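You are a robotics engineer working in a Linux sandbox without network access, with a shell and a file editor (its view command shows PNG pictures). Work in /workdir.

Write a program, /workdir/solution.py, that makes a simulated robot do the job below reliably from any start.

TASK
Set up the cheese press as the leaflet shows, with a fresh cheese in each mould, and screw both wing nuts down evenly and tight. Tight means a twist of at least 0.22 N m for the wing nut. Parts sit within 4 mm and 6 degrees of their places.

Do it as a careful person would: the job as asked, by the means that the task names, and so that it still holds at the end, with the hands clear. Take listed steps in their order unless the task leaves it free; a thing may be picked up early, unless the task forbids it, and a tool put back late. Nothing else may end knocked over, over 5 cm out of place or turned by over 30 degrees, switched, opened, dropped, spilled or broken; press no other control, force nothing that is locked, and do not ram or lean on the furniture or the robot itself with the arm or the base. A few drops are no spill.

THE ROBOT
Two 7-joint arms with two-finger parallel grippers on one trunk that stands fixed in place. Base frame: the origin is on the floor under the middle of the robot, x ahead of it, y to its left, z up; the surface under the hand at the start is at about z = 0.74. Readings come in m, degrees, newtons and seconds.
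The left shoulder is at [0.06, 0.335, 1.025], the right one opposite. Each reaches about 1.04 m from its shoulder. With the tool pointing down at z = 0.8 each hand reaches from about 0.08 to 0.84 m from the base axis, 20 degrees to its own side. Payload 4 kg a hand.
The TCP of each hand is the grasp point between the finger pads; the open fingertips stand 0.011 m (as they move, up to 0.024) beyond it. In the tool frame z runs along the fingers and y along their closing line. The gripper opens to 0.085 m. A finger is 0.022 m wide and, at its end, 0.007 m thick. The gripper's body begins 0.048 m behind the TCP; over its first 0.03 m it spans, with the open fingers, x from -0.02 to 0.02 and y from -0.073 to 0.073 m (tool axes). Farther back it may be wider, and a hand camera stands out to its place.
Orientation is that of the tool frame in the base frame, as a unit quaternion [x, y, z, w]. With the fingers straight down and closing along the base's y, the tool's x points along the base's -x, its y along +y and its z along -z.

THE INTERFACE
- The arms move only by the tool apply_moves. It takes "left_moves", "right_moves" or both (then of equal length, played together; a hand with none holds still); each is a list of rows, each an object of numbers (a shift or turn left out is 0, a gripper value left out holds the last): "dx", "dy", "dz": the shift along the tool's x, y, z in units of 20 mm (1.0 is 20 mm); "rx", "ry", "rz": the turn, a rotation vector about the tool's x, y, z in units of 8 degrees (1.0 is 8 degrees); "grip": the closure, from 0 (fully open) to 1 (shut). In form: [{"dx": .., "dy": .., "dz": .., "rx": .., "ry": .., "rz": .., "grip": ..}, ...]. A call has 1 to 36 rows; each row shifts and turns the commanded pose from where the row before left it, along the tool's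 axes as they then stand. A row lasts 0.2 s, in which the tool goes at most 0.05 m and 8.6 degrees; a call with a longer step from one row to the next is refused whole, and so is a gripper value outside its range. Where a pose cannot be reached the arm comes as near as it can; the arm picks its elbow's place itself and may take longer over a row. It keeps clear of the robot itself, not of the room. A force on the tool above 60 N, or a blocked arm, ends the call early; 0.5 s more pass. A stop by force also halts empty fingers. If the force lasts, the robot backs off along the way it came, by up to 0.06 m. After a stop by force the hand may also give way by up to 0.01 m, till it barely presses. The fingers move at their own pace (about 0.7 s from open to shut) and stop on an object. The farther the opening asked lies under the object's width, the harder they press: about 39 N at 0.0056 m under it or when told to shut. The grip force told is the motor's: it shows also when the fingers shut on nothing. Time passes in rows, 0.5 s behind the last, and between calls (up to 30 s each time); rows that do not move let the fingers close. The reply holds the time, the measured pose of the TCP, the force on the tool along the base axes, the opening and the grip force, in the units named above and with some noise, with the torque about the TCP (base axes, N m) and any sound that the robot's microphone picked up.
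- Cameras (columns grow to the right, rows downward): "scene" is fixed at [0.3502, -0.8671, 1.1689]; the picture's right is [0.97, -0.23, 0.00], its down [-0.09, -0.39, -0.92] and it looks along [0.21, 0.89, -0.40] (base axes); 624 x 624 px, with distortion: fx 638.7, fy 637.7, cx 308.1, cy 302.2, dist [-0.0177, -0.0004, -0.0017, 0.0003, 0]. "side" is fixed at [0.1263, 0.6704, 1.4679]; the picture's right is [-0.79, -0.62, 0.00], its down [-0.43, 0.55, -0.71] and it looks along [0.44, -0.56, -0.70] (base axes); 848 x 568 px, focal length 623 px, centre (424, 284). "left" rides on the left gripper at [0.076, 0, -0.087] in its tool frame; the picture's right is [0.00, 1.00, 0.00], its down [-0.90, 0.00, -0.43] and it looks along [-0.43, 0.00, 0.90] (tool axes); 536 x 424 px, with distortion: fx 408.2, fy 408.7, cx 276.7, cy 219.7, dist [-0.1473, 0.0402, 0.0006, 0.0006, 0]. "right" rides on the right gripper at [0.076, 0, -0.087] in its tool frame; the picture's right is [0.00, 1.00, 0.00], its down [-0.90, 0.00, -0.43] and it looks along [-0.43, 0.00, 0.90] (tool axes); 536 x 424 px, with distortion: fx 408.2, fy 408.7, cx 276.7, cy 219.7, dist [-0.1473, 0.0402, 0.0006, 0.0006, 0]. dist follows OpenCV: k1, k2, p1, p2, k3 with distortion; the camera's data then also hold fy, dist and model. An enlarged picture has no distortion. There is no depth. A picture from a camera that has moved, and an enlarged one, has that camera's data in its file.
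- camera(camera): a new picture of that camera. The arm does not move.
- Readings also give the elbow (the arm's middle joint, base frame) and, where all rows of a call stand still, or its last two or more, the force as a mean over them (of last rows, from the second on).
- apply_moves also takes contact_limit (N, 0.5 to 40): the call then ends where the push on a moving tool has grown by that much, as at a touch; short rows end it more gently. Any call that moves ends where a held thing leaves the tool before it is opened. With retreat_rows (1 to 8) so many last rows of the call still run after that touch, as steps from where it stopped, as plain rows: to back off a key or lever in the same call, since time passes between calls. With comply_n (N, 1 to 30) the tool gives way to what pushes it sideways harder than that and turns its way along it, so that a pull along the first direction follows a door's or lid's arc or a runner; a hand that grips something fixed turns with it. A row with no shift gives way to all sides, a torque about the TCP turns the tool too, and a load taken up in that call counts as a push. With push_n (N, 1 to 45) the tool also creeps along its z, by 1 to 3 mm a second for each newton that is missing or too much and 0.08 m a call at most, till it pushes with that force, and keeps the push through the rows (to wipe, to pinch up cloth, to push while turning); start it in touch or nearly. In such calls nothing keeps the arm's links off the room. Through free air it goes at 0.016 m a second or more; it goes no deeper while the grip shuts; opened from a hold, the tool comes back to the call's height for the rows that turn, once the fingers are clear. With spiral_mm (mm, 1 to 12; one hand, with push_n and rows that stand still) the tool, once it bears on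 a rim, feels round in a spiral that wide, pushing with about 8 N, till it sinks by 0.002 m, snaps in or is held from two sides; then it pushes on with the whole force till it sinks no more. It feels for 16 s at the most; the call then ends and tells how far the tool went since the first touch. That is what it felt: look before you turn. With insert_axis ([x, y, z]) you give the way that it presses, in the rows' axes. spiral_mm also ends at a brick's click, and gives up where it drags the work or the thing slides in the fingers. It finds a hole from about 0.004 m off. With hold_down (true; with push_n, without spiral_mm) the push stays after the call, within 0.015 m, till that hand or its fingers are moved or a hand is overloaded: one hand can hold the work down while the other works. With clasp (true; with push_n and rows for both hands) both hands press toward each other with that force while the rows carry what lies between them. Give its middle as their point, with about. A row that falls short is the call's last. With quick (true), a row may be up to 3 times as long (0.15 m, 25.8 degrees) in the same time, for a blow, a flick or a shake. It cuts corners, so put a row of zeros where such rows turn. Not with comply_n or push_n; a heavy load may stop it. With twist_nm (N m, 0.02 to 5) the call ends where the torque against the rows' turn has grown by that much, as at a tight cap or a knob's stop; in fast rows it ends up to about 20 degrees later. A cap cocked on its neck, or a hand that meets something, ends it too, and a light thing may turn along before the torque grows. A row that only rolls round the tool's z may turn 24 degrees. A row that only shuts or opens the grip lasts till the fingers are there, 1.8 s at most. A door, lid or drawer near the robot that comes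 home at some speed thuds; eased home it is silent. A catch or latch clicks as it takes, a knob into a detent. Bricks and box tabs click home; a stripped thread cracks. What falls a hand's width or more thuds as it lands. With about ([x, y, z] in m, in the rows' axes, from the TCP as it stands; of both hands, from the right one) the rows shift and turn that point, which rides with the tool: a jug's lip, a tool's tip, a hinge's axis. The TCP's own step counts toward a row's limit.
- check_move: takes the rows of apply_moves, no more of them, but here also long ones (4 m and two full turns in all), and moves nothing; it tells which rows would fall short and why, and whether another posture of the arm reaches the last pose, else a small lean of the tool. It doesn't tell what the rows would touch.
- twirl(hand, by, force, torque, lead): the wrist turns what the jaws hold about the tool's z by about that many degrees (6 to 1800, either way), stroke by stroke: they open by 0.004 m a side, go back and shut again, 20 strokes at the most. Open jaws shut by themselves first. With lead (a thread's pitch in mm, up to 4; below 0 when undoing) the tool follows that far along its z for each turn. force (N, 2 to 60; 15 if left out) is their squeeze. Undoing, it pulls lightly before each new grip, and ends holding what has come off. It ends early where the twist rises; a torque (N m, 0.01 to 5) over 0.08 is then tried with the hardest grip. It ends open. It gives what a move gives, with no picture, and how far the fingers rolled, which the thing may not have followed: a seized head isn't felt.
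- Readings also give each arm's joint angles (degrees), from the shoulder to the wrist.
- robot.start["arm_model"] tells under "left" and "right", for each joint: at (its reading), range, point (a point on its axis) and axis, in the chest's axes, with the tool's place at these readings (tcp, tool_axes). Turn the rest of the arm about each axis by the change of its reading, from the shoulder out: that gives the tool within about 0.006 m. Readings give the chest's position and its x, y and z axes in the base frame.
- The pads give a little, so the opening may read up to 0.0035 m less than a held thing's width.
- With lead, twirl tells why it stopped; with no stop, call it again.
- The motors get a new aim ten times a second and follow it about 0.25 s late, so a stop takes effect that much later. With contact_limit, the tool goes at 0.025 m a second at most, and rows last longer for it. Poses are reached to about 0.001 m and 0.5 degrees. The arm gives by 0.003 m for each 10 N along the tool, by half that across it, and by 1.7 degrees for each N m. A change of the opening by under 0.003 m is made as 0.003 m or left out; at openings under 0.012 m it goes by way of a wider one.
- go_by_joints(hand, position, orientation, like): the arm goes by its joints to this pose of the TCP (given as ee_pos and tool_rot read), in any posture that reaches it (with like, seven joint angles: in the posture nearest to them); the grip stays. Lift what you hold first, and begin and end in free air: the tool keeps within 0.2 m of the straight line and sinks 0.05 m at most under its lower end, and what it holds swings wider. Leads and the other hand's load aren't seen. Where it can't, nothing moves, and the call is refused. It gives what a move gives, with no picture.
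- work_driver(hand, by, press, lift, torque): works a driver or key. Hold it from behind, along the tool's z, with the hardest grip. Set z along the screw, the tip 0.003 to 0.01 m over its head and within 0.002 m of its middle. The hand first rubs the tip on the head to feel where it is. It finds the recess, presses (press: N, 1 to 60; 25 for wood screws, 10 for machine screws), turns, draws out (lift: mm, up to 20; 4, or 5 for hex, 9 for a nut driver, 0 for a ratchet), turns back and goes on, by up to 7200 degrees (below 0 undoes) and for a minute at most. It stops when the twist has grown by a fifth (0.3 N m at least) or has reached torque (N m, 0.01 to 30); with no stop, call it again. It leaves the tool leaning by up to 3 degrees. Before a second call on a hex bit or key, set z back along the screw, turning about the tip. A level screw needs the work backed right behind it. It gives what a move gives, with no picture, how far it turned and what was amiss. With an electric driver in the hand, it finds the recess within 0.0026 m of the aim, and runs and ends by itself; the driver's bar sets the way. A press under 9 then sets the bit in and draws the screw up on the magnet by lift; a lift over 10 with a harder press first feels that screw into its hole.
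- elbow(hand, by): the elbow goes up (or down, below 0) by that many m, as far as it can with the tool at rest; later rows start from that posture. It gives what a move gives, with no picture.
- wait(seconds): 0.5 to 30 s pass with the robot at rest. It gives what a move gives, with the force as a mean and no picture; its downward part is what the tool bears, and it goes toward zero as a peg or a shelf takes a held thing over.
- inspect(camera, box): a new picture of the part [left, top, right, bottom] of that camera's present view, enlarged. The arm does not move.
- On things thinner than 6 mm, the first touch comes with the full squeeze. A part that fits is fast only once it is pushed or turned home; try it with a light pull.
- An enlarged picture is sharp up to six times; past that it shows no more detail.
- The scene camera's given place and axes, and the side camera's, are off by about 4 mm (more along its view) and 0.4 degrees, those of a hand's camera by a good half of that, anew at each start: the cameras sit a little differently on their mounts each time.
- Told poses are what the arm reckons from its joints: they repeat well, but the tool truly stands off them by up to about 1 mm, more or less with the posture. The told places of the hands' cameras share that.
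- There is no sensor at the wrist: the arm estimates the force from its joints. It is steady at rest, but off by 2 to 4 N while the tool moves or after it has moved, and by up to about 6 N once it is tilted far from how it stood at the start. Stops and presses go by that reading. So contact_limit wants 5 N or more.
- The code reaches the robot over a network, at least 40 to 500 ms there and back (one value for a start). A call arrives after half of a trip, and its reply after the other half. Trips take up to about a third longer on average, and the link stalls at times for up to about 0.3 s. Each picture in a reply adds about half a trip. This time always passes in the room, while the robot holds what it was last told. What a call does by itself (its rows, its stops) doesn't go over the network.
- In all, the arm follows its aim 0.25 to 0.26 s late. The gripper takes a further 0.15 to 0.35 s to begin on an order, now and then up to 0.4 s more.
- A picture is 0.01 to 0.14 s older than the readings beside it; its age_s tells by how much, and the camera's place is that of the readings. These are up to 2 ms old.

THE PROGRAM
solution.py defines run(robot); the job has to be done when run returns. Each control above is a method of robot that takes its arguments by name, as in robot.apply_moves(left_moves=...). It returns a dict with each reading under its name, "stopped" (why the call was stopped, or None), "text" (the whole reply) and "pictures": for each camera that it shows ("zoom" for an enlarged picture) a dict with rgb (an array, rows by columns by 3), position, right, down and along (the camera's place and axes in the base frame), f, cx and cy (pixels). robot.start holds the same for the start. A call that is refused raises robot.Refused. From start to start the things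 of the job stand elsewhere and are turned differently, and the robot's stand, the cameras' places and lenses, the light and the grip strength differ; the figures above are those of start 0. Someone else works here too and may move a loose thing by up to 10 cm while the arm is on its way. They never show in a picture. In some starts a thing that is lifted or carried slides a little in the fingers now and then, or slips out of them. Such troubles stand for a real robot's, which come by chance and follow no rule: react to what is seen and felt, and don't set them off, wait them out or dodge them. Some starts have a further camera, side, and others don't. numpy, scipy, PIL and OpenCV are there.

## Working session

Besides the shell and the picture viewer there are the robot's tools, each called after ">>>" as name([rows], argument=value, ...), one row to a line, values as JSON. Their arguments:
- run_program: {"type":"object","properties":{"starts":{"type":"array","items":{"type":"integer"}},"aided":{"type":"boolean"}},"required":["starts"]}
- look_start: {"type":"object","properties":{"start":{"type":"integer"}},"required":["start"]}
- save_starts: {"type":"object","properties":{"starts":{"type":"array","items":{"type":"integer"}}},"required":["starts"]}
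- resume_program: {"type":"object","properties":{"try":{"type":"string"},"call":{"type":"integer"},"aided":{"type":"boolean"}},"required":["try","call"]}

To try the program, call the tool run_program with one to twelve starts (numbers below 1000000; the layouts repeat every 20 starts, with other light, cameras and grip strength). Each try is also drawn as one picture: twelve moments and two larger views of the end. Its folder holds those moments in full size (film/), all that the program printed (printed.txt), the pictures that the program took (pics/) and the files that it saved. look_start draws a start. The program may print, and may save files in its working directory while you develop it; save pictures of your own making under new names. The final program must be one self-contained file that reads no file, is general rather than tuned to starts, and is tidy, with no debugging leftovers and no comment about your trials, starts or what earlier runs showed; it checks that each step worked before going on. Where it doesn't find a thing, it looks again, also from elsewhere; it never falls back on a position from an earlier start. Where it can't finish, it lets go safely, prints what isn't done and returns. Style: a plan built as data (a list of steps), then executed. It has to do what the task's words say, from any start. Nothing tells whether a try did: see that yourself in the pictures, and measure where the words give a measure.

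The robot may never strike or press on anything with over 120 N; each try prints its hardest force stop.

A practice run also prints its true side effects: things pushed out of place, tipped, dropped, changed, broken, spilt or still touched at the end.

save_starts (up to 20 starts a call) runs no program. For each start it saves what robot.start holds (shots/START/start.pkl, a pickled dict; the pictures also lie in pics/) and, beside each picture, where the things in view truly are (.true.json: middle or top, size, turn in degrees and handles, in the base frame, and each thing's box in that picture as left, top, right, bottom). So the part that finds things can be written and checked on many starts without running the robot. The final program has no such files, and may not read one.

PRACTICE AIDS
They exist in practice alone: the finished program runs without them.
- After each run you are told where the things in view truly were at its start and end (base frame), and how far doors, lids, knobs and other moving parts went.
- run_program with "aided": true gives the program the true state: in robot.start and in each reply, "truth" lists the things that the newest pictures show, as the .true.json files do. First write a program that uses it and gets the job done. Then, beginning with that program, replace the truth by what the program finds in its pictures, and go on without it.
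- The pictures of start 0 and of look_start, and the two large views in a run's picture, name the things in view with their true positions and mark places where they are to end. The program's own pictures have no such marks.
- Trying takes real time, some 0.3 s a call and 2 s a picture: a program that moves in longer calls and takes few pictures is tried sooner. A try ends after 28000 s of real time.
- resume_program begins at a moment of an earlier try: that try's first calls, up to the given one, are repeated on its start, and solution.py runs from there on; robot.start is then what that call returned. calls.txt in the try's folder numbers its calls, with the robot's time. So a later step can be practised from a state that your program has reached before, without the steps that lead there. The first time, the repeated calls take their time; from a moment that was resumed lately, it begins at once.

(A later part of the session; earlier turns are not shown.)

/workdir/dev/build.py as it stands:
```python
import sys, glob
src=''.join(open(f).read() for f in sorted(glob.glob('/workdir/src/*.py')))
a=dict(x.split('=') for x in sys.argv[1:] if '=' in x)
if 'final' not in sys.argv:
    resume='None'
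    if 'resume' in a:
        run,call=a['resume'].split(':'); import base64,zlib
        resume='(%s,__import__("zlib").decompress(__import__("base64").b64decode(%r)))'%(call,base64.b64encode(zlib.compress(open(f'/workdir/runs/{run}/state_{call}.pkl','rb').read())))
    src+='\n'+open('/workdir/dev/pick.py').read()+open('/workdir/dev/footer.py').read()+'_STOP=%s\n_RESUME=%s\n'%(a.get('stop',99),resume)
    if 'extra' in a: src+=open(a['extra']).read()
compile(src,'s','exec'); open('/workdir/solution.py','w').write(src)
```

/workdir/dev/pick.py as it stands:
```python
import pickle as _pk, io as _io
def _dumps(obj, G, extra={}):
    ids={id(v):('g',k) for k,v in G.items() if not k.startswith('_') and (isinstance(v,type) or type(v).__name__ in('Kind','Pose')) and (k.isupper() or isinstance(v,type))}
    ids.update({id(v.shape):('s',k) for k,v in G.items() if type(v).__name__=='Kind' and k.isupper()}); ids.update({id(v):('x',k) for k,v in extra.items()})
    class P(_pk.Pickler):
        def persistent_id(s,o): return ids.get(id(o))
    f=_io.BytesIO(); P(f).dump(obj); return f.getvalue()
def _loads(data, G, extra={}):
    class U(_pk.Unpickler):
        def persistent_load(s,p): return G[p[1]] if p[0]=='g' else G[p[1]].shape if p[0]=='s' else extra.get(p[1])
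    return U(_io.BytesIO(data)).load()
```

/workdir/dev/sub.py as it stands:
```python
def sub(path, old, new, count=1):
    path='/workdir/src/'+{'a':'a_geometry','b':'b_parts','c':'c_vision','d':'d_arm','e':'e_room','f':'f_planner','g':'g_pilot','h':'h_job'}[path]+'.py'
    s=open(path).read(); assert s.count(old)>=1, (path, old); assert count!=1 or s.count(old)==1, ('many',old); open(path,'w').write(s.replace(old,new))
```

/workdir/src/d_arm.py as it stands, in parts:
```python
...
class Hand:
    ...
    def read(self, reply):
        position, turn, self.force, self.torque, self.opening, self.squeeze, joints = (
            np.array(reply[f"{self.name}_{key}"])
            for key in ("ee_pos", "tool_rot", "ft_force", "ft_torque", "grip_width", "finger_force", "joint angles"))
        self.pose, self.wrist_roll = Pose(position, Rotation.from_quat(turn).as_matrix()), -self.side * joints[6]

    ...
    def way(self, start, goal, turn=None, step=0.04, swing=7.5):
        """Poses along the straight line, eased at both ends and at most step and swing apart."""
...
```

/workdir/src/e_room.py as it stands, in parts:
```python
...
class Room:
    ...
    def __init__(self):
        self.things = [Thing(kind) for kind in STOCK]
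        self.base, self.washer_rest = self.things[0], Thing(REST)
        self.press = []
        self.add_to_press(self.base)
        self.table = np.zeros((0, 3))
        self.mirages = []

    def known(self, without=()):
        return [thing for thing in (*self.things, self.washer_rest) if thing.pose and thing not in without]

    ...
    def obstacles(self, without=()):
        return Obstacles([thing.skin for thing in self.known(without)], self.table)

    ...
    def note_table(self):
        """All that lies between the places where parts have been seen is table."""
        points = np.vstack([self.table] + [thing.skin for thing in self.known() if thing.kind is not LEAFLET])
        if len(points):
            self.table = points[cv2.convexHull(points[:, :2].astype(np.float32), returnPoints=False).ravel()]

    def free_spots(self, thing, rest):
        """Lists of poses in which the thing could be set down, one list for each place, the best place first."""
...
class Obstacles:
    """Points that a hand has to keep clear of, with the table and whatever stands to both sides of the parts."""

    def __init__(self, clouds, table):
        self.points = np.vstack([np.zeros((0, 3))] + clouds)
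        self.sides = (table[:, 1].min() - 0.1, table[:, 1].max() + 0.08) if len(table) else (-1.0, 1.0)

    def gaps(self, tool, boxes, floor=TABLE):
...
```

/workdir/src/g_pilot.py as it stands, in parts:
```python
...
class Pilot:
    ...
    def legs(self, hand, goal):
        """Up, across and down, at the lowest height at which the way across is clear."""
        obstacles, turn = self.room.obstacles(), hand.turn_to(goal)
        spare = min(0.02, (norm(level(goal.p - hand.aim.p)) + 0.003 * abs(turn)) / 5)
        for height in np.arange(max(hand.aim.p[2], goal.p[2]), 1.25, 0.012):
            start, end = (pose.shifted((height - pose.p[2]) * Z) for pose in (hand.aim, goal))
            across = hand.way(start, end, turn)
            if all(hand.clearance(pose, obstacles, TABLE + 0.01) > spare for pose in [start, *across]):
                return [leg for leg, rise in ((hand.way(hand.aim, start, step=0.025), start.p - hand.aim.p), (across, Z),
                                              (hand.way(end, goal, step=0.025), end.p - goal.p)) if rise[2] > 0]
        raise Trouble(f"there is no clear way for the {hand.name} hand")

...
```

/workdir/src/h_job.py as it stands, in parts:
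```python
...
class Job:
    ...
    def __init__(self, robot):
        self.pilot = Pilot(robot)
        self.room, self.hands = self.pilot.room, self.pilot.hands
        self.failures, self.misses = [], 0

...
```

View /workdir/dev/m1.png

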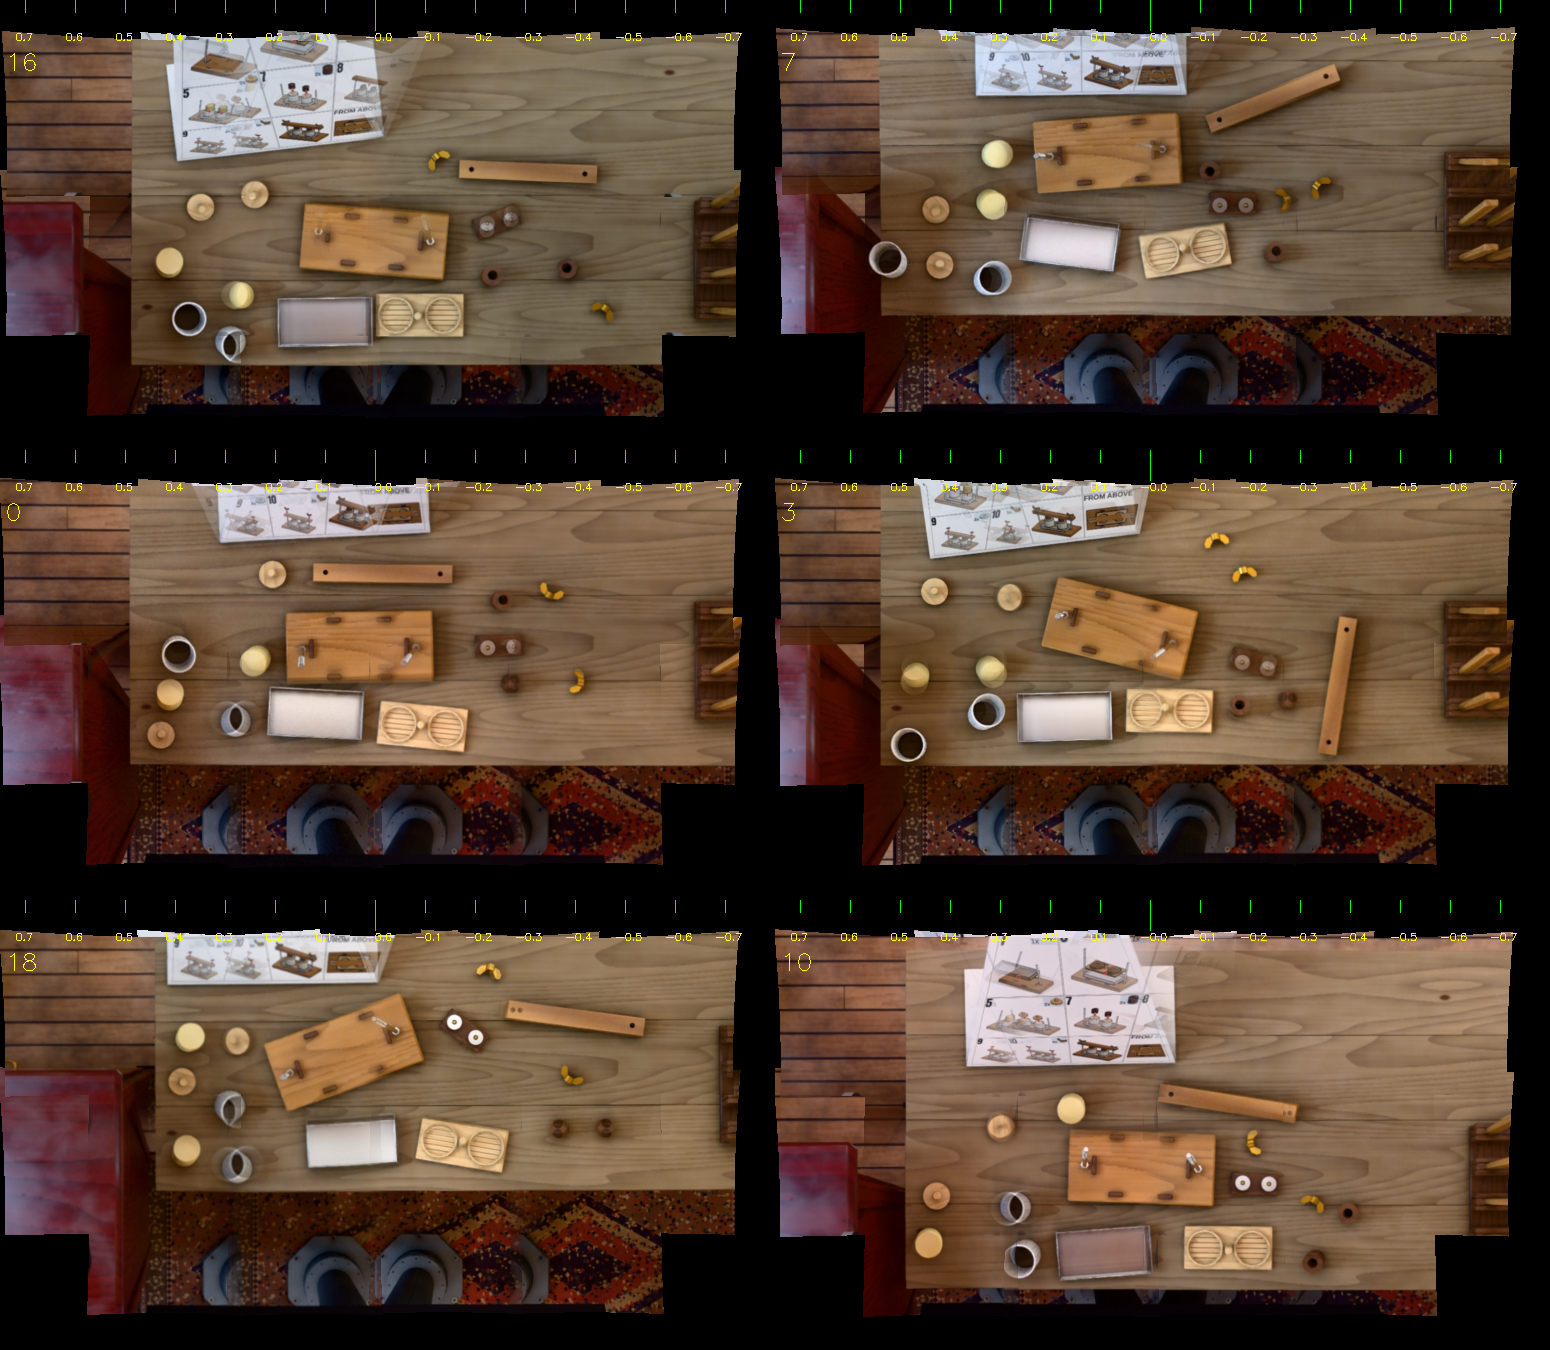

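```bash
cd /workdir && python - <<'EOF'
exec(open('/workdir/dev/sub.py').read())
sub('e','''        return Obstacles([thing.skin for thing in self.known(without)], self.table)''','''        return Obstacles([thing.skin for thing in self.known(without)], self.sides)''')
sub('e','''        self.table = np.zeros((0, 3))
''','''        self.table, self.sides = np.zeros((0, 3)), (0.0, 0.0)
''')
sub('e','''        """All that lies between the places where parts have been seen is table."""''','''        """All between the places where parts have been seen is table; furniture may stand close beside that."""''')
sub('e','''        if len(points):
            self.table =''','''        if len(points):
            right = points[:, 1].min() - (0.02 if len(self.table) else 0.09)
            self.sides = min(self.sides[0], right), max(self.sides[1], points[:, 1].max() + 0.02)
            self.table =''')
sub('e','''    def __init__(self, clouds, table):
        self.points = np.vstack([np.zeros((0, 3))] + clouds)
        self.sides = (table[:, 1].min() - 0.1, table[:, 1].max() + 0.08) if len(table) else (-1.0, 1.0)
''','''    def __init__(self, clouds, sides):
        self.points, self.sides = np.vstack([np.zeros((0, 3))] + clouds), sides
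''')
sub('g','hand.way(end, goal, step=0.025)','hand.way(end, goal, step=0.016)')
EOF
export OMP_NUM_THREADS=1 && (python dev/p1.py 0 1 2 3 4 5 6 7 8 9 > /tmp/pa.txt 2>&1 & python dev/p1.py 10 11 12 13 14 15 16 17 18 19 > /tmp/pb.txt 2>&1; wait); cat /tmp/pa.txt /tmp/pb.txt | cut -c1-130; grep -c GIVEUP /tmp/p?.txt; python dev/build.py
```

```text
0 13s panL:0.3 boaR:0.1 mouL:0.1 mouL:0.2 cheL:0.3 cheL:0.9/10 folL:0.5/10 folL:0.8/10 pusR:0.0 pusR:0.6/10 croL:2.1/12 wasR:0.5 w
1 20s panL:0.5 boaR:0.3 mouL:0.1 mouL:0.8/10 cheL:1.0/10 cheL:1.1/10 folL:0.0 folL:0.0 pusL:0.0 pusR:0.2 croR:1.0 wasR:0.5 wasL:0.
2 19s panL:0.3 boaL:0.4 mouL:1.1/10 mouL~:2.2/30 mouL:0.1 cheL:0.4 cheL:1.1/10 folL:0.2 folL:0.0 pusR:0.0 pusR:0.6 croR:0.5 wasR:0
3 5s panL:0.3 boaL:0.1 mouL:0.1 mouL:0.8/10 cheL:0.3 cheL:1.0/10 folL:0.0 folL:0.0 pusR:0.1 pusL:0.4 croR:1.5/20 wasR:0.5 wasL:1.3
4 16s panL:0.3 boaL:0.0 mouL:0.1 mouL:0.6 cheL:0.3 cheL:1.2/10 folL:0.0 folL:0.0 pusR:0.2 pusL:0.3 croR:1.3 wasR:0.6 wasL:0.7 nutR
5 18s panL:0.4 boaR:0.0 mouL:0.2 mouL:0.6 cheL:0.4 cheL:0.3 folL:0.4 folL:0.8/10 pusR:0.0 pusR:0.2 croR:0.6 wasR:0.5 wasR:0.9 nutR
6 19s panL:0.3 boaL:0.0 mouL:0.1 mouL:0.7/10 cheL:0.3 cheL:1.2/10 folL:0.0 folL:0.0 pusL:0.3 pusR:1.5/10 croR:1.1 wasR:0.5 wasL:0.
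7 14s panL:0.3 boaL:0.2 mouL:0.4/10 mouL:0.9/10 cheL:0.7/10 cheL:0.3 folL:0.5/10 folL:0.0 pusR:0.9/10 pusL:1.0/10 croR~:1.6/6 croL
8 16s panL:0.4 boaR:0.0 mouL:0.8 mouL:0.7/10 cheL:0.5 cheL:1.0/10 folL:0.2 folL:0.2 pusR:0.0 pusR:0.0 croR:0.6 wasR:0.5 wasR:0.7 n
9 6s panL:0.4 boaR:0.3 mouR:0.4 mouL:0.7/10 cheL:0.4 cheL:1.7/20 folL:0.2 folL:0.0 pusR:0.0 pusR:0.9/10 croR:0.6 wasR:0.5 wasR:0.7
10 22s panL:0.3 boaL:0.3 mouL:0.3 mouL:1.1/10 cheL:0.3 cheL:2.1/20 folL:0.1 folL:0.7/10 pusR:0.3 pusR:1.6/20 croR:0.7 wasR:0.5 was
11 18s panL:0.6 boaL:0.1 mouL:0.4 mouL:1.1/10 cheL:0.3 cheL:0.3 folL:0.0 folL:0.0 pusR:0.1 pusL:0.4 croR:1.5/20 wasR:0.5 wasL:0.9 
12 11s panL:0.4 boaR:0.0 mouL:0.6/10 mouL:0.7/10 cheL:0.8/10 cheL:1.7/10 folL:0.6/10 folR:0.7/10 pusR:0.0 pusR:0.0 croR~:1.6/10 cr
13 17s panL:0.3 boaR:0.1 mouL:0.1 mouL:0.5 cheL:0.3 cheL:0.7/10 folL:0.0 folL:0.9/10 pusR:0.0 pusR:0.6/10 croR:2.2/12 wasR:0.5 was
14 16s panL:0.4 boaR:0.0 mouL:0.5 mouL:0.0 cheL:0.9/10 cheL:1.1/10 folL:0.6/10 folL:0.0 pusR:0.0 pusR:0.1 croR:1.0/6 wasR:0.5 wasR
15 13s panL:0.3 boaR:0.0 mouL:0.2 mouL:0.8/10 cheL:0.3 cheL:1.5/10 folL:0.1 folL:0.8/10 pusR:0.0 pusR:0.1 croR:0.9 wasR:0.5 wasR:1
16 12s panL:0.3 boaR:0.0 mouL:0.6 mouL:1.0/10 cheL:0.4 cheL:1.0/10 folL:0.1 folL:0.0 pusR:0.0 pusR:0.1 croR:0.7 wasR:0.5 wasR:0.8 
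17 13s panL:0.3 boaL:0.3 mouL:0.2 mouL:1.2/20 cheL:0.4 cheL:0.8 folL:0.9/10 folL:1.9/20 pusR:0.1 pusR:1.2/10 croR:0.6 wasR:0.5 was
18 11s panL:0.3 boaL:0.7 mouL:0.4/10 mouL:0.0 cheL:1.9/20 cheL:1.1/10 folL:0.5/10 folL:0.9/10 pusR:0.9/20 pusR:1.0/20 croR~:1.0/6 
19 14s panL:0.3 boaL:0.1 mouL:0.1 mouL:0.9/10 cheL:0.3 cheL:0.3 folL:0.0 folL:0.9/10 pusR:0.0 pusL:0.3 croR:0.8 wasR:0.5 wasL:0.9 
/tmp/pa.txt:0
/tmp/pb.txt:0
```

>>> run_program(starts=[0,3,7,10], aided=true)

```text
start 0: the program ran to its end; ended at 829 s after 408 calls; force stops 0; side effects: none; picture: runs/023_start0/film.png
truly, at the start (base frame, m): cheese press base middle [0.609, 0.029, 0.819], turned -89.0 degrees; whey pan middle [0.471, 0.118, 0.75], turned -93.0 degrees; draining board middle [0.448, -0.094, 0.758], turned -96.0 degrees; cheese mould middle [0.457, 0.278, 0.765], turned -74.0 degrees; fresh cheese middle [0.504, 0.411, 0.762], turned -9.0 degrees; follower middle [0.749, 0.202, 0.755], turned -89.0 degrees; pusher block middle [0.7, -0.249, 0.755], turned 70.0 degrees; washer middle [0.609, -0.221, 0.759], turned -87.0 degrees; cheese mould middle [0.598, 0.394, 0.765], turned -21.0 degrees; fresh cheese middle [0.583, 0.232, 0.762], turned -120.0 degrees; follower middle [0.429, 0.428, 0.755], turned 78.0 degrees; pusher block middle [0.534, -0.27, 0.755], turned -80.0 degrees; washer middle [0.611, -0.271, 0.759], turned -87.0 degrees; crossbar middle [0.751, -0.016, 0.75], turned 90.0 degrees; wing nut middle [0.715, -0.353, 0.749], turned 65.0 degrees; wing nut middle [0.536, -0.405, 0.749], turned 165.0 degrees
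truly, at the end (base frame, m): cheese press base middle [0.609, 0.029, 0.819], turned -89.0 degrees; whey pan middle [0.61, 0.029, 0.776], turned -88.0 degrees; draining board middle [0.61, 0.028, 0.788], turned -88.0 degrees; cheese mould middle [0.612, -0.018, 0.803], turned -107.0 degrees; fresh cheese middle [0.609, 0.075, 0.8], turned 8.0 degrees; follower middle [0.613, -0.018, 0.837], turned -147.0 degrees; pusher block middle [0.61, 0.074, 0.849], turned 102.0 degrees; washer middle [0.606, 0.144, 0.886], turned 1.0 degrees; cheese mould middle [0.609, 0.075, 0.803], turned 11.0 degrees; fresh cheese middle [0.613, -0.018, 0.8], turned -146.0 degrees; follower middle [0.61, 0.075, 0.837], turned 110.0 degrees; pusher block middle [0.614, -0.018, 0.849], turned -49.0 degrees; washer middle [0.612, -0.086, 0.886], turned -83.0 degrees; crossbar middle [0.609, 0.029, 0.874], turned -89.0 degrees; wing nut middle [0.435, -0.04, 0.748], turned 167.0 degrees; wing nut middle [0.611, -0.086, 0.906], turned -119.0 degrees
fit the whey pan: the whey pan slipped out of the fingers
fit the whey pan: the whey pan stays 4.0 mm above its place
fit the crossbar: the crossbar stays 5.5 mm above its place
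fit the crossbar: the crossbar stays 3.3 mm above its place
fit the crossbar: the crossbar stays 3.6 mm above its place
fit the crossbar: the crossbar stays 3.5 mm above its place
fit the left wing nut: the wing nut slipped out of the fingers
Giving up: a wing nut is nowhere to be seen. Not done: fit the left wing nut; run the right wing nut down; run the left wing nut down; draw both nuts snug; tighten both nuts; take the hands away

start 3: the program ran to its end; ended at 576 s after 256 calls; force stops 0; side effects: cp washer1 is still touched; picture: runs/023_start3/film.png
truly, at the start (base frame, m): cheese press base middle [0.645, 0.058, 0.819], turned -104.0 degrees; whey pan middle [0.466, 0.171, 0.75], turned -89.0 degrees; draining board middle [0.478, -0.038, 0.758], turned -92.0 degrees; cheese mould middle [0.473, 0.335, 0.765], turned 106.0 degrees; fresh cheese middle [0.566, 0.324, 0.762], turned 105.0 degrees; follower middle [0.707, 0.281, 0.755], turned 134.0 degrees; pusher block middle [0.498, -0.275, 0.755], turned 63.0 degrees; washer middle [0.58, -0.184, 0.759], turned -104.0 degrees; cheese mould middle [0.411, 0.478, 0.765], turned -75.0 degrees; fresh cheese middle [0.552, 0.467, 0.762], turned -109.0 degrees; follower middle [0.718, 0.431, 0.755], turned -52.0 degrees; pusher block middle [0.484, -0.176, 0.755], turned -62.0 degrees; washer middle [0.568, -0.233, 0.759], turned -104.0 degrees; crossbar middle [0.528, -0.377, 0.75], turned -9.0 degrees; wing nut middle [0.816, -0.134, 0.749], turned -77.0 degrees; wing nut middle [0.751, -0.188, 0.749], turned -75.0 degrees
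truly, at the end (base frame, m): cheese press base middle [0.645, 0.058, 0.819], turned -104.0 degrees; whey pan middle [0.646, 0.058, 0.776], turned -104.0 degrees; draining board middle [0.646, 0.059, 0.788], turned -104.0 degrees; cheese mould middle [0.635, 0.013, 0.803], turned 107.0 degrees; fresh cheese middle [0.634, 0.012, 0.8], turned 45.0 degrees; follower middle [0.636, 0.013, 0.837], turned 76.0 degrees; pusher block middle [0.659, 0.103, 0.849], turned 79.0 degrees; washer middle [0.58, -0.184, 0.759], turned -104.0 degrees; cheese mould middle [0.658, 0.103, 0.803], turned -58.0 degrees; fresh cheese middle [0.658, 0.102, 0.8], turned -121.0 degrees; follower middle [0.659, 0.103, 0.837], turned -79.0 degrees; pusher block middle [0.636, 0.014, 0.849], turned -44.0 degrees; washer middle [0.619, -0.052, 0.94], turned -110.0 degrees; crossbar middle [0.646, 0.057, 0.874], turned -104.0 degrees; wing nut middle [0.816, -0.134, 0.749], turned -77.0 degrees; wing nut middle [0.751, -0.188, 0.749], turned -75.0 degrees
fit the right mould: the mould is not where it was
fit the right pusher block: the pusher block slipped out of the fingers
fit the right washer: the washer stays 7.6 mm above its place
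fit the right washer: the washer stays 7.5 mm above its place
fit the right washer: the washer stays 7.4 mm above its place
fit the right washer: the washer stays 7.3 mm above its place
Giving up: there is no room to put the washer down. Not done: fit the right washer; fit the left washer; fit the right wing nut; fit the left wing nut; run the right wing nut down; run the left wing nut down; draw both nuts snug; tighten both nuts; take the hands away

start 7: the program ran to its end; ended at 530 s after 272 calls; force stops 0; side effects: cp washer0 is still touched; picture: runs/023_start7/film.png
truly, at the start (base frame, m): cheese press base middle [0.694, 0.082, 0.819], turned -86.0 degrees; whey pan middle [0.512, 0.159, 0.75], turned -98.0 degrees; draining board middle [0.499, -0.07, 0.758], turned -80.0 degrees; cheese mould middle [0.439, 0.324, 0.765], turned -93.0 degrees; fresh cheese middle [0.596, 0.322, 0.762], turned -123.0 degrees; follower middle [0.469, 0.421, 0.755], turned 160.0 degrees; pusher block middle [0.493, -0.244, 0.755], turned 177.0 degrees; washer middle [0.595, -0.14, 0.759], turned -90.0 degrees; cheese mould middle [0.476, 0.517, 0.765], turned -149.0 degrees; fresh cheese middle [0.691, 0.311, 0.762], turned -113.0 degrees; follower middle [0.583, 0.428, 0.755], turned 128.0 degrees; pusher block middle [0.66, -0.121, 0.755], turned 10.0 degrees; washer middle [0.595, -0.19, 0.759], turned -90.0 degrees; crossbar middle [0.8, -0.247, 0.75], turned -69.0 degrees; wing nut middle [0.628, -0.341, 0.749], turned -37.0 degrees; wing nut middle [0.603, -0.266, 0.749], turned -164.0 degrees
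truly, at the end (base frame, m): cheese press base middle [0.694, 0.082, 0.819], turned -86.0 degrees; whey pan middle [0.694, 0.08, 0.776], turned -86.0 degrees; draining board middle [0.696, 0.079, 0.788], turned -86.0 degrees; cheese mould middle [0.699, 0.033, 0.803], turned -90.0 degrees; fresh cheese middle [0.701, 0.033, 0.8], turned 164.0 degrees; follower middle [0.699, 0.033, 0.837], turned 89.0 degrees; pusher block middle [0.693, 0.125, 0.849], turned -120.0 degrees; washer middle [0.687, 0.195, 0.939], turned -78.0 degrees; cheese mould middle [0.693, 0.125, 0.803], turned -160.0 degrees; fresh cheese middle [0.694, 0.124, 0.8], turned -140.0 degrees; follower middle [0.693, 0.125, 0.837], turned 100.0 degrees; pusher block middle [0.699, 0.033, 0.849], turned 58.0 degrees; washer middle [0.701, -0.033, 0.886], turned -101.0 degrees; crossbar middle [0.694, 0.082, 0.874], turned 94.0 degrees; wing nut middle [0.628, -0.341, 0.749], turned -37.0 degrees; wing nut middle [0.603, -0.266, 0.749], turned -164.0 degrees
fit the whey pan: the whey pan stays 5.4 mm above its place
fit the crossbar: the crossbar stays 4.1 mm above its place
fit the left washer: the washer stays 7.3 mm above its place
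fit the left washer: the washer stays 7.4 mm above its place
fit the left washer: the washer stays 6.6 mm above its place
fit the left washer: the washer stays 6.2 mm above its place
Giving up: there is no room to put the washer down. Not done: fit the left washer; fit the right wing nut; fit the left wing nut; run the right wing nut down; run the left wing nut down; draw both nuts snug; tighten both nuts; take the hands away

start 10: the program ran to its end; ended at 408 s after 169 calls; force stops 0; side effects: none; picture: runs/023_start10/film.png
truly, at the start (base frame, m): cheese press base middle [0.461, 0.017, 0.819], turned -92.0 degrees; whey pan middle [0.297, 0.094, 0.75], turned -86.0 degrees; draining board middle [0.306, -0.156, 0.758], turned -91.0 degrees; cheese mould middle [0.291, 0.25, 0.765], turned -169.0 degrees; fresh cheese middle [0.589, 0.157, 0.762], turned -4.0 degrees; follower middle [0.545, 0.302, 0.755], turned -87.0 degrees; pusher block middle [0.376, -0.396, 0.755], turned -174.0 degrees; washer middle [0.433, -0.182, 0.759], turned -92.0 degrees; cheese mould middle [0.385, 0.27, 0.765], turned -97.0 degrees; fresh cheese middle [0.317, 0.442, 0.762], turned -127.0 degrees; follower middle [0.406, 0.427, 0.755], turned 21.0 degrees; pusher block middle [0.283, -0.33, 0.755], turned 173.0 degrees; washer middle [0.431, -0.232, 0.759], turned -92.0 degrees; crossbar middle [0.597, -0.159, 0.75], turned -99.0 degrees; wing nut middle [0.395, -0.328, 0.749], turned -120.0 degrees; wing nut middle [0.512, -0.203, 0.749], turned 11.0 degrees
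truly, at the end (base frame, m): cheese press base middle [0.461, 0.017, 0.819], turned -92.0 degrees; whey pan middle [0.461, 0.017, 0.776], turned -92.0 degrees; draining board middle [0.461, 0.017, 0.788], turned -92.0 degrees; cheese mould middle [0.463, 0.062, 0.803], turned 146.0 degrees; fresh cheese middle [0.588, 0.156, 0.762], turned -4.0 degrees; follower middle [0.545, 0.302, 0.755], turned -87.0 degrees; pusher block middle [0.376, -0.396, 0.755], turned -174.0 degrees; washer middle [0.433, -0.182, 0.759], turned -92.0 degrees; cheese mould middle [0.459, -0.03, 0.803], turned -146.0 degrees; fresh cheese middle [0.317, 0.442, 0.762], turned -127.0 degrees; follower middle [0.406, 0.427, 0.755], turned 21.0 degrees; pusher block middle [0.283, -0.33, 0.755], turned 173.0 degrees; washer middle [0.431, -0.232, 0.759], turned -92.0 degrees; crossbar middle [0.597, -0.159, 0.75], turned -99.0 degrees; wing nut middle [0.395, -0.328, 0.749], turned -120.0 degrees; wing nut middle [0.512, -0.203, 0.749], turned 11.0 degrees
fit the right cheese: the cheese is not made out between the fingers
fit the right cheese: the cheese is not made out between the fingers
fit the right cheese: the cheese is not made out between the fingers
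fit the right cheese: the cheese is not made out between the fingers
fit the right cheese: the cheese is not made out between the fingers
fit the right cheese: the cheese is not made out between the fingers
fit the right cheese: the cheese is not made out between the fingers
fit the right cheese: the cheese is not made out between the fingers
fit the right cheese: the cheese is not made out between the fingers
fit the right cheese: the cheese is not made out between the fingers
fit the right cheese: the cheese is not made out between the fingers
fit the right cheese: the cheese is not made out between the fingers
Giving up: it went wrong 12 times. Not done: fit the right cheese; fit the left cheese; fit the right follower; fit the left follower; fit the right pusher block; fit the left pusher block; fit the crossbar; fit the right washer; fit the left washer; fit the right wing nut; fit the left wing nut; run the right wing nut down; run the left wing nut down; draw both nuts snug; tighten both nuts; take the hands away
let go: the cheese is not made out between the fingers
let go: the cheese is not made out between the fingers
let go: the cheese is not made out between the fingers
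let go: the cheese is not made out between the fingers
let go: the cheese is not made out between the fingers
let go: the cheese is not made out between the fingers
let go: the cheese is not made out between the fingers
let go: the cheese is not made out between the fingers
let go: the cheese is not made out between the fingers
let go: the cheese is not made out between the fingers
let go: the cheese is not made out between the fingers
let go: the cheese is not made out between the fingers
```

```bash
cd /workdir
echo == 10; grep -n -A12 "pick cheese" runs/023_start10/log.txt | head -16 | cut -c1-190; grep "held" runs/023_start*/log.txt | awk '{print $1,$4,$5}' | sed 's/runs.023_start//;s/.log.txt//' | tr '\n' ';'; echo; echo == 3; grep -A24 "pick washer" runs/023_start3/log.txt | head -32 | cut -c1-190
```

```text
== 10
74:94 213s  pick cheese left cost 0.3 (592 157 790) yaw 165 lean 0 -> (462 -30 851) yaw 134 lean 0 fine
75-96 218s    #33 locate cheese q 0.58 seen 1.06 doubt 0.15 dist 191 moved (-2.9 -0.2 0.0) (0.0 0.0 0.0) err(0.1 -0.6 1.0) tilt 0.0/0
76-97 222s    feel off (0.1 0.5 0.0) rot (0.0 0.2 -0.1) F [-3.   0.2  1.4]
77-99 226s    held 0.05 0.0
78-101 230s    #34 check_hold cheese q 0.16 seen 0.95 doubt 0.61 dist 160 moved (-1.3 1.1 0.2) (0.0 0.0 -0.0) err(-127.3 -185.9 167.0) tilt 0.2/0
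79-101 230s    #34 check_hold cheese q 0.21 seen 0.91 doubt 0.73 dist 160 moved (-0.2 0.2 4.7) (-5.4 -5.4 0.0) err(-128.3 -184.6 171.2) tilt 7.6/0
80-101 230s TROUBLE Trouble the cheese is not made out between the fingers
81-104 235s    #35 check_hold cheese q 0.16 seen 0.95 doubt 0.62 dist 160 moved (0.0 -0.2 -0.1) (0.1 0.1 -0.0) err(-125.9 -187.3 166.3) tilt 0.3/0
82-104 235s    #35 check_hold cheese q 0.21 seen 0.91 doubt 0.74 dist 160 moved (-0.2 0.1 5.0) (-5.3 -5.2 0.0) err(-128.2 -184.7 171.2) tilt 7.4/0
83-104 235s TROUBLE Trouble the cheese is not made out between the fingers
84-107 239s    #36 check_hold cheese q 0.15 seen 0.99 doubt 0.61 dist 160 moved (-1.2 1.1 0.2) (0.1 0.1 -0.0) err(-127.3 -185.5 166.7) tilt 0.3/0
85-107 239s    #36 check_hold cheese q 0.21 seen 0.91 doubt 0.74 dist 160 moved (-0.0 -0.0 4.9) (-5.6 -5.5 0.0) err(-128.4 -184.3 171.2) tilt 7.8/0
86-107 239s TROUBLE Trouble the cheese is not made out between the fingers
0:34 stopped in;0:45 0.0029 34.4;0:70 0.0136 39.3;0:89 0.06 38.4;0:105 0.0592 38.2;0:121 0.0505 4.3;0:138 0.0508 5.8;0:155 0.0157 38.9;0:170 0.0157 38.7;0:186 0.0377 39.0;0:204 0.0377 39.3;0:223 0.0357 39.0;0:259 0.0339 38.7;0:276 0.0261 39.2;0:290 0.0281 38.8;0:305 0.0481 39.0;0:317 0.0481 38.8;0:332 0.0481 38.7;0:344 stopped in;10:34 0.0027 22.0;10:50 0.0136 25.8;10:68 0.0592 26.1;10:84 0.0596 25.7;10:99 0.05 0.0;3:34 0.0029 26.4;3:50 0.0134 31.1;3:74 0.0602 30.5;3:89 0.0579 30.2;3:104 0.0506 2.9;3:121 0.0499 2.2;3:138 0.0157 31.0;3:153 0.0157 30.9;3:169 stopped in;3:180 0.0368 31.2;3:198 0.0371 31.1;3:216 0.0339 30.6;3:232 0.0269 31.0;7:34 0.0028 23.5;7:58 0.0132 28.2;7:76 0.06 28.2;7:92 0.06 27.8;7:107 0.05 2.5;7:124 0.0508 4.5;7:141 0.016 27.5;7:156 0.016 27.5;7:172 0.0376 28.3;7:190 0.038 27.4;7:208 0.0344 27.1;7:233 0.028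 27.9;7:248 0.026 27.3;
== 3
227 516s  pick washer right cost 0.5 (570 -231 776) yaw -165 lean 0 -> (618 -54 909) yaw -149 lean 0 fine
229 524s    #78 locate washer q 0.76 seen 0.88 doubt 0.16 dist 168 moved (-1.2 -0.8 0.0) (0.0 0.0 0.0) err(1.2 1.3 0.0) tilt 0.0/0
230 528s    feel off (-0.0 -0.3 0.3) rot (-0.1 -0.1 -0.1) F [-1.8 -1.3 -1.5]
232 532s    held 0.0269 31.0
234 536s    #79 check_hold washer q 0.70 seen 0.70 doubt 0.61 dist 128 moved (-1.2 -0.7 0.1) (0.1 -0.1 -0.0) err(1.0 0.3 -0.2) tilt 0.4/0
234 536s    #79 check_hold washer q 0.71 seen 0.70 doubt 1.48 dist 128 moved (-1.4 -0.8 -0.3) (-0.0 0.0 0.0) err(0.7 0.2 -0.5) tilt 0.2/0
234 536s    #79 locate crossbar q 0.54 seen 0.33 doubt 0.45 dist 169 moved (0.3 -0.3 0.0) (0.0 0.0 0.2) err(1.1 0.9 0.0) dyaw 0.0 tilt 0.0/0
234 536s    #79 locate rod q 0.60 seen 1.51 doubt 0.24 dist 122 moved (0.6 1.3 0.0) (0.0 0.0 0.0) err(1.8 0.3 -0.0)
236 541s    stop stopped in row 8 (right hand): CONTACT F [-0.4, -1.0, -0.5] Tz -0.21
236 541s    feel off (0.1 -0.2 8.1) rot (-0.1 -0.0 0.1) F [-0.4 -1.  -0.5]
237 541s    #80 check_hold washer q 0.68 seen 0.66 doubt 0.61 dist 128 moved (0.0 0.1 0.3) (-0.5 0.9 -0.0) err(1.2 1.2 0.5) tilt 0.9/4
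237 541s    #80 check_hold washer q 0.75 seen 0.66 doubt 1.52 dist 128 moved (-0.6 -0.4 -0.4) (-2.0 3.2 -0.0) err(0.7 0.9 -0.2) tilt 3.7/4
237 541s TROUBLE Trouble the washer stays 7.6 mm above its place
240 546s    #81 check_hold washer q 0.89 seen 0.66 doubt 0.59 dist 129 moved (-0.0 0.0 0.0) (-0.0 0.1 0.0) err(1.0 0.2 -0.8) tilt 0.2/0
240 546s    #81 check_hold washer q 0.89 seen 0.66 doubt 1.45 dist 129 moved (-0.3 -0.0 -0.3) (-0.0 0.6 0.0) err(0.7 0.2 -1.1) tilt 0.4/0
240 546s    #81 locate crossbar q 0.62 seen 0.43 doubt 0.26 dist 171 moved (-0.2 -1.4 0.0) (0.0 0.0 -0.1) err(1.5 0.8 0.0) dyaw -0.1 tilt 0.0/0
240 546s    #81 locate rod q 0.57 seen 1.51 doubt 0.26 dist 129 moved (0.9 1.5 0.0) (0.0 0.0 0.0) err(2.3 0.5 -0.0)
242 552s    stop stopped in row 10 (right hand): CONTACT F [-1.4, 1.7, -1.4] Tz 0.01
242 552s    feel off (0.1 -0.1 8.1) rot (0.2 0.1 -0.1) F [-1.4  1.7 -1.4]
243 552s    #82 check_hold washer q 0.83 seen 0.66 doubt 0.59 dist 129 moved (0.0 -0.0 0.1) (-0.0 0.3 0.0) err(0.9 0.0 -0.6) tilt 0.3/0
243 552s    #82 check_hold washer q 0.84 seen 0.66 doubt 1.54 dist 129 moved (-0.0 -0.0 0.1) (-0.0 0.7 0.0) err(0.8 0.0 -0.6) tilt 0.7/0
243 552s TROUBLE Trouble the washer stays 7.5 mm above its place
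246 557s    #83 check_hold washer q 0.88 seen 0.66 doubt 0.59 dist 129 moved (-0.0 0.0 -0.0) (-0.0 0.1 -0.0) err(0.9 0.6 -0.6) tilt 0.3/1
246 557s    #83 check_hold washer q 0.88 seen 0.66 doubt 1.45 dist 129 moved (-0.2 0.0 -0.4) (-0.0 0.6 -0.0) err(0.6 0.6 -0.9) tilt 0.5/1
246 557s    #83 locate crossbar q 0.65 seen 0.43 doubt 0.26 dist 171 moved (-1.1 -1.4 0.0) (0.0 0.0 0.0) err(1.3 1.0 0.0) dyaw -0.1 tilt 0.0/0
```

```bash
cd /workdir && echo == 0; sed -n '/pick crossbar/,/DONE 11/p' runs/023_start0/log.txt | awk '!(/check_hold/ && (n++%2))' | cut -c1-180 | head -70; sed -n '/DONE 14/,$p' runs/023_start0/log.txt | awk '!(/check_hold/ && (n++%2))'| cut -c1-200
```

```text
== 0
217 433s  pick crossbar left cost 2.0 (748 33 772) yaw -91 lean 12 -> (611 -21 890) yaw 92 lean 0 fine
220 447s    #73 locate crossbar q 0.65 seen 0.55 doubt 0.27 dist 219 moved (-1.0 1.2 0.0) (0.0 0.0 -0.3) err(-1.4 0.3 0.0) dyaw -0.8 tilt 0.0/0
221 452s    feel off (-0.2 -0.6 0.6) rot (-0.0 -0.0 -0.3) F [ 0.  -0.3 -0.2]
223 454s    held 0.0357 39.0
226 464s    #74 check_hold crossbar q 0.39 seen 0.29 doubt 1.34 dist 172 moved (-0.8 0.2 -0.1) (0.5 0.0 -0.0) err(-1.9 0.9 6.9) dyaw -0.1 tilt 0.6/12
226 464s    #74 locate base q 0.55 seen 0.24 doubt 0.24 dist 311 moved (-0.8 0.7 0.0) (0.0 0.0 -0.8) err(-0.5 0.5 0.5) dyaw -0.2 tilt 0.0/0
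226 464s    #74 locate rod q 0.74 seen 2.02 doubt 0.19 dist 128 moved (-0.1 0.0 0.0) (0.0 0.0 0.0) err(-0.9 0.5 -0.0)
228 468s    stop stopped in row 7 (left hand): CONTACT F [-1.1, 2.8, 0.1] Tz 0.4
228 468s    feel off (-0.5 0.2 3.8) rot (0.6 0.1 -0.1) F [-1.1  2.8  0.1]
229 468s    #75 check_hold crossbar q 0.51 seen 0.30 doubt 1.30 dist 176 moved (0.0 -0.2 -0.3) (0.1 0.0 -0.1) err(-0.8 2.3 1.4) dyaw -1.3 tilt 0.7/12
229 468s TROUBLE Trouble the crossbar stays 5.5 mm above its place
232 472s    #76 check_hold crossbar q 0.65 seen 0.33 doubt 1.13 dist 180 moved (0.0 0.3 -0.4) (-0.4 -0.0 0.1) err(-1.4 1.7 -5.3) dyaw -0.0 tilt 0.8/11
232 472s    #76 locate base q 0.58 seen 0.24 doubt 0.23 dist 321 moved (0.2 -0.4 0.0) (0.0 0.0 -0.0) err(-0.4 0.1 0.5) dyaw -0.2 tilt 0.0/0
232 472s    #76 locate rod q 0.70 seen 2.02 doubt 0.19 dist 139 moved (-0.0 0.2 0.0) (0.0 0.0 0.0) err(-0.8 0.3 -0.0)
234 476s    stop stopped in row 10 (left hand): CONTACT F [-1.9, 0.7, 0.2] Tz 0.3
234 476s    feel off (-0.2 0.0 3.5) rot (0.3 -0.0 0.0) F [-1.9  0.7  0.2]
235 476s    #77 check_hold crossbar q 0.63 seen 0.31 doubt 1.07 dist 181 moved (-0.0 -0.3 -0.5) (-0.6 -0.0 0.0) err(-1.5 1.7 -5.3) dyaw -0.1 tilt 0.2/11
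235 476s TROUBLE Trouble the crossbar stays 3.3 mm above its place
238 480s    #78 check_hold crossbar q 0.66 seen 0.33 doubt 1.05 dist 181 moved (0.0 -0.0 0.0) (-0.0 -0.0 -0.0) err(-1.3 1.4 -4.6) dyaw -0.1 tilt 0.3/11
238 480s    #78 locate base q 0.55 seen 0.26 doubt 0.23 dist 321 moved (0.2 0.0 0.0) (0.0 0.0 0.0) err(-0.2 0.3 0.5) dyaw -0.1 tilt 0.0/0
238 480s    #78 locate rod q 0.71 seen 2.02 doubt 0.19 dist 138 moved (-0.1 0.1 0.0) (0.0 0.0 0.0) err(-0.6 0.4 -0.0)
240 484s    stop stopped in row 10 (left hand): CONTACT F [0.1, 0.6, 0.8] Tz 0.28
240 484s    feel off (0.0 0.1 3.6) rot (-0.2 -0.1 0.1) F [0.1 0.6 0.8]
241 484s    #79 check_hold crossbar q 0.65 seen 0.33 doubt 1.06 dist 181 moved (0.0 -0.1 -0.2) (-0.2 -0.0 -0.0) err(-1.1 1.7 -5.5) dyaw -0.1 tilt 0.5/11
241 484s TROUBLE Trouble the crossbar stays 3.6 mm above its place
244 488s    #80 check_hold crossbar q 0.67 seen 0.33 doubt 1.04 dist 181 moved (-0.0 0.1 0.1) (0.1 0.0 0.0) err(-1.9 1.4 -4.7) dyaw -0.1 tilt 0.4/10
244 488s    #80 locate base q 0.57 seen 0.26 doubt 0.23 dist 321 moved (-0.2 0.1 0.0) (0.0 0.0 0.0) err(-0.6 0.5 0.5) dyaw -0.1 tilt 0.0/0
244 488s    #80 locate rod q 0.75 seen 2.02 doubt 0.20 dist 138 moved (-0.1 0.1 0.0) (0.0 0.0 0.0) err(-0.9 0.5 -0.0)
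246 492s    stop stopped in row 10 (left hand): CONTACT F [0.2, -0.6, 0.4] Tz 0.17
246 492s    feel off (0.0 0.2 3.6) rot (-0.1 -0.1 -0.0) F [ 0.2 -0.6  0.4]
247 492s    #81 check_hold crossbar q 0.61 seen 0.33 doubt 1.09 dist 181 moved (0.0 -0.1 -0.2) (-0.3 -0.0 -0.0) err(-1.4 1.0 -5.3) dyaw -0.2 tilt 0.3/10
247 492s TROUBLE Trouble the crossbar stays 3.5 mm above its place
250 499s    #82 check_hold crossbar q 0.74 seen 0.33 doubt 1.01 dist 181 moved (0.0 -0.2 -0.1) (-0.3 -0.0 -0.0) err(-1.2 1.4 -5.2) dyaw -0.1 tilt 0.3/10
251 503s    feel off (-0.8 0.4 -0.7) rot (-0.2 0.3 -0.2) F [ 0.7 -0.4 -2. ]
252 503s    #83 check_hold crossbar q 0.70 seen 0.33 doubt 1.00 dist 181 moved (0.0 0.0 0.3) (0.1 0.0 0.0) err(-1.9 2.0 -4.9) dyaw -0.1 tilt 0.3/10
254 506s  pick crossbar left cost 0.4 (429 0 766) yaw 90 lean 0 -> (609 -20 890) yaw 91 lean 0 fine
256 508s    #84 locate crossbar q 0.75 seen 0.46 doubt 0.26 dist 214 moved (1.4 -0.1 0.0) (0.0 0.0 -0.2) err(0.6 1.2 0.0) dyaw -0.3 tilt 0.0/0
257 512s    feel off (-0.4 -0.1 -0.3) rot (0.2 -0.2 0.0) F [ 0.2  0.9 -0.1]
259 515s    held 0.0339 38.7
261 519s    #85 check_hold crossbar q 0.70 seen 0.27 doubt 1.14 dist 172 moved (0.1 -0.5 -0.2) (0.5 0.0 -0.1) err(-0.1 1.4 0.1) dyaw -0.5 tilt 0.7/0
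261 519s    #85 locate base q 0.57 seen 0.23 doubt 0.25 dist 309 moved (0.1 -0.1 0.0) (0.0 0.0 -0.0) err(-0.6 0.4 0.5) dyaw -0.1 tilt 0.0/0
261 519s    #85 locate rod q 0.73 seen 2.02 doubt 0.18 dist 127 moved (-0.1 0.0 0.0) (0.0 0.0 0.0) err(-0.9 0.4 -0.0)
263 523s    feel off (-0.0 -0.2 -0.3) rot (-0.0 -0.1 0.1) F [-0.9  0.  -0.4]
264 523s    #86 check_hold crossbar q 0.65 seen 0.27 doubt 1.09 dist 173 moved (-0.0 -0.1 -0.5) (-0.2 -0.0 -0.0) err(0.6 0.8 -2.7) dyaw -0.1 tilt 0.3/0
265 526s    feel off (0.2 0.4 -0.0) rot (-0.0 -0.1 0.1) F [-1.  -0.3 -1. ]
266 526s    #87 check_hold crossbar q 0.73 seen 0.24 doubt 1.09 dist 173 moved (-0.1 0.1 -0.2) (-0.2 -0.0 0.0) err(-0.2 1.2 -3.5) dyaw -0.0 tilt 0.4/0
270 530s    #88 confirm crossbar q 0.73 seen 0.38 doubt 0.57 dist 193 moved (0.4 0.3 -2.0) (0.0 0.0 -0.0) err(-0.2 1.0 -2.0) dyaw -0.0 tilt 0.0/0
270 530s    #88 locate crossbar q 0.57 seen 0.38 doubt 0.28 dist 193 moved (0.5 0.2 0.0) (0.0 0.0 -0.1) err(-0.1 0.9 0.0) dyaw -0.1 tilt 0.0/0
270 530s DONE 11 fit the crossbar cpu 44
327 656s DONE 14 fit the right wing nut cpu 54
327 656s  pick wing nut right cost 20.6 (716 -354 763) yaw 154 lean 0 -> (430 -48 763) yaw -90 lean 0 table
329 664s    #104 locate wing nut q 0.54 seen 0.63 doubt 0.57 dist 184 moved (0.9 -0.3 0.0) (1.5 -0.7 -0.1) err(0.4 -0.7 -0.0) dyaw -0.7 tilt 90.0/90
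330 668s    feel off (-0.1 0.2 -0.1) rot (-0.0 -0.1 0.1) F [-1.5  2.7  2.3]
332 671s    held 0.0481 38.7
334 677s    #105 check_hold wing nut q 0.47 seen 0.57 doubt 0.53 dist 137 moved (0.0 -0.9 -0.4) (0.0 -1.7 -0.0) err(0.6 0.1 -0.3) dyaw -0.1 tilt 89.9/90
335 682s    feel off (0.4 0.1 0.1) rot (-0.1 -0.1 0.0) F [-1.1  0.4  2.1]
336 682s    #106 check_hold wing nut q 0.61 seen 0.57 doubt 0.48 dist 138 moved (-0.0 -0.4 -0.1) (-0.6 -0.7 0.0) err(0.8 -0.2 -0.9) dyaw -0.0 tilt 90.6/90
338 684s  pick wing nut left cost 11.0 (430 -38 764) yaw 90 lean 50 -> (430 35 763) yaw 90 lean 40 table
341 699s    #107 locate wing nut q 0.60 seen 0.64 doubt 0.33 dist 195 moved (2.7 -0.4 0.0) (-0.0 16.4 -0.8) err(0.2 -0.4 -0.0) dyaw 0.3 tilt 90.1/90
342 703s    feel off (-0.5 0.2 -0.2) rot (0.1 0.3 0.1) F [-1.2 -1.9  0.5]
344 706s    stop stopped in row 3 (left hand): the held thing left the tool F [-1.6, 0.0, -0.1] Tz 0.48
344 706s TROUBLE Slipped the wing nut slipped out of the fingers
351 722s  stock wing n:NONE
369 754s  stock wing n:NONE
387 787s  stock wing n:NONE
405 820s  stock wing n:NONE
```

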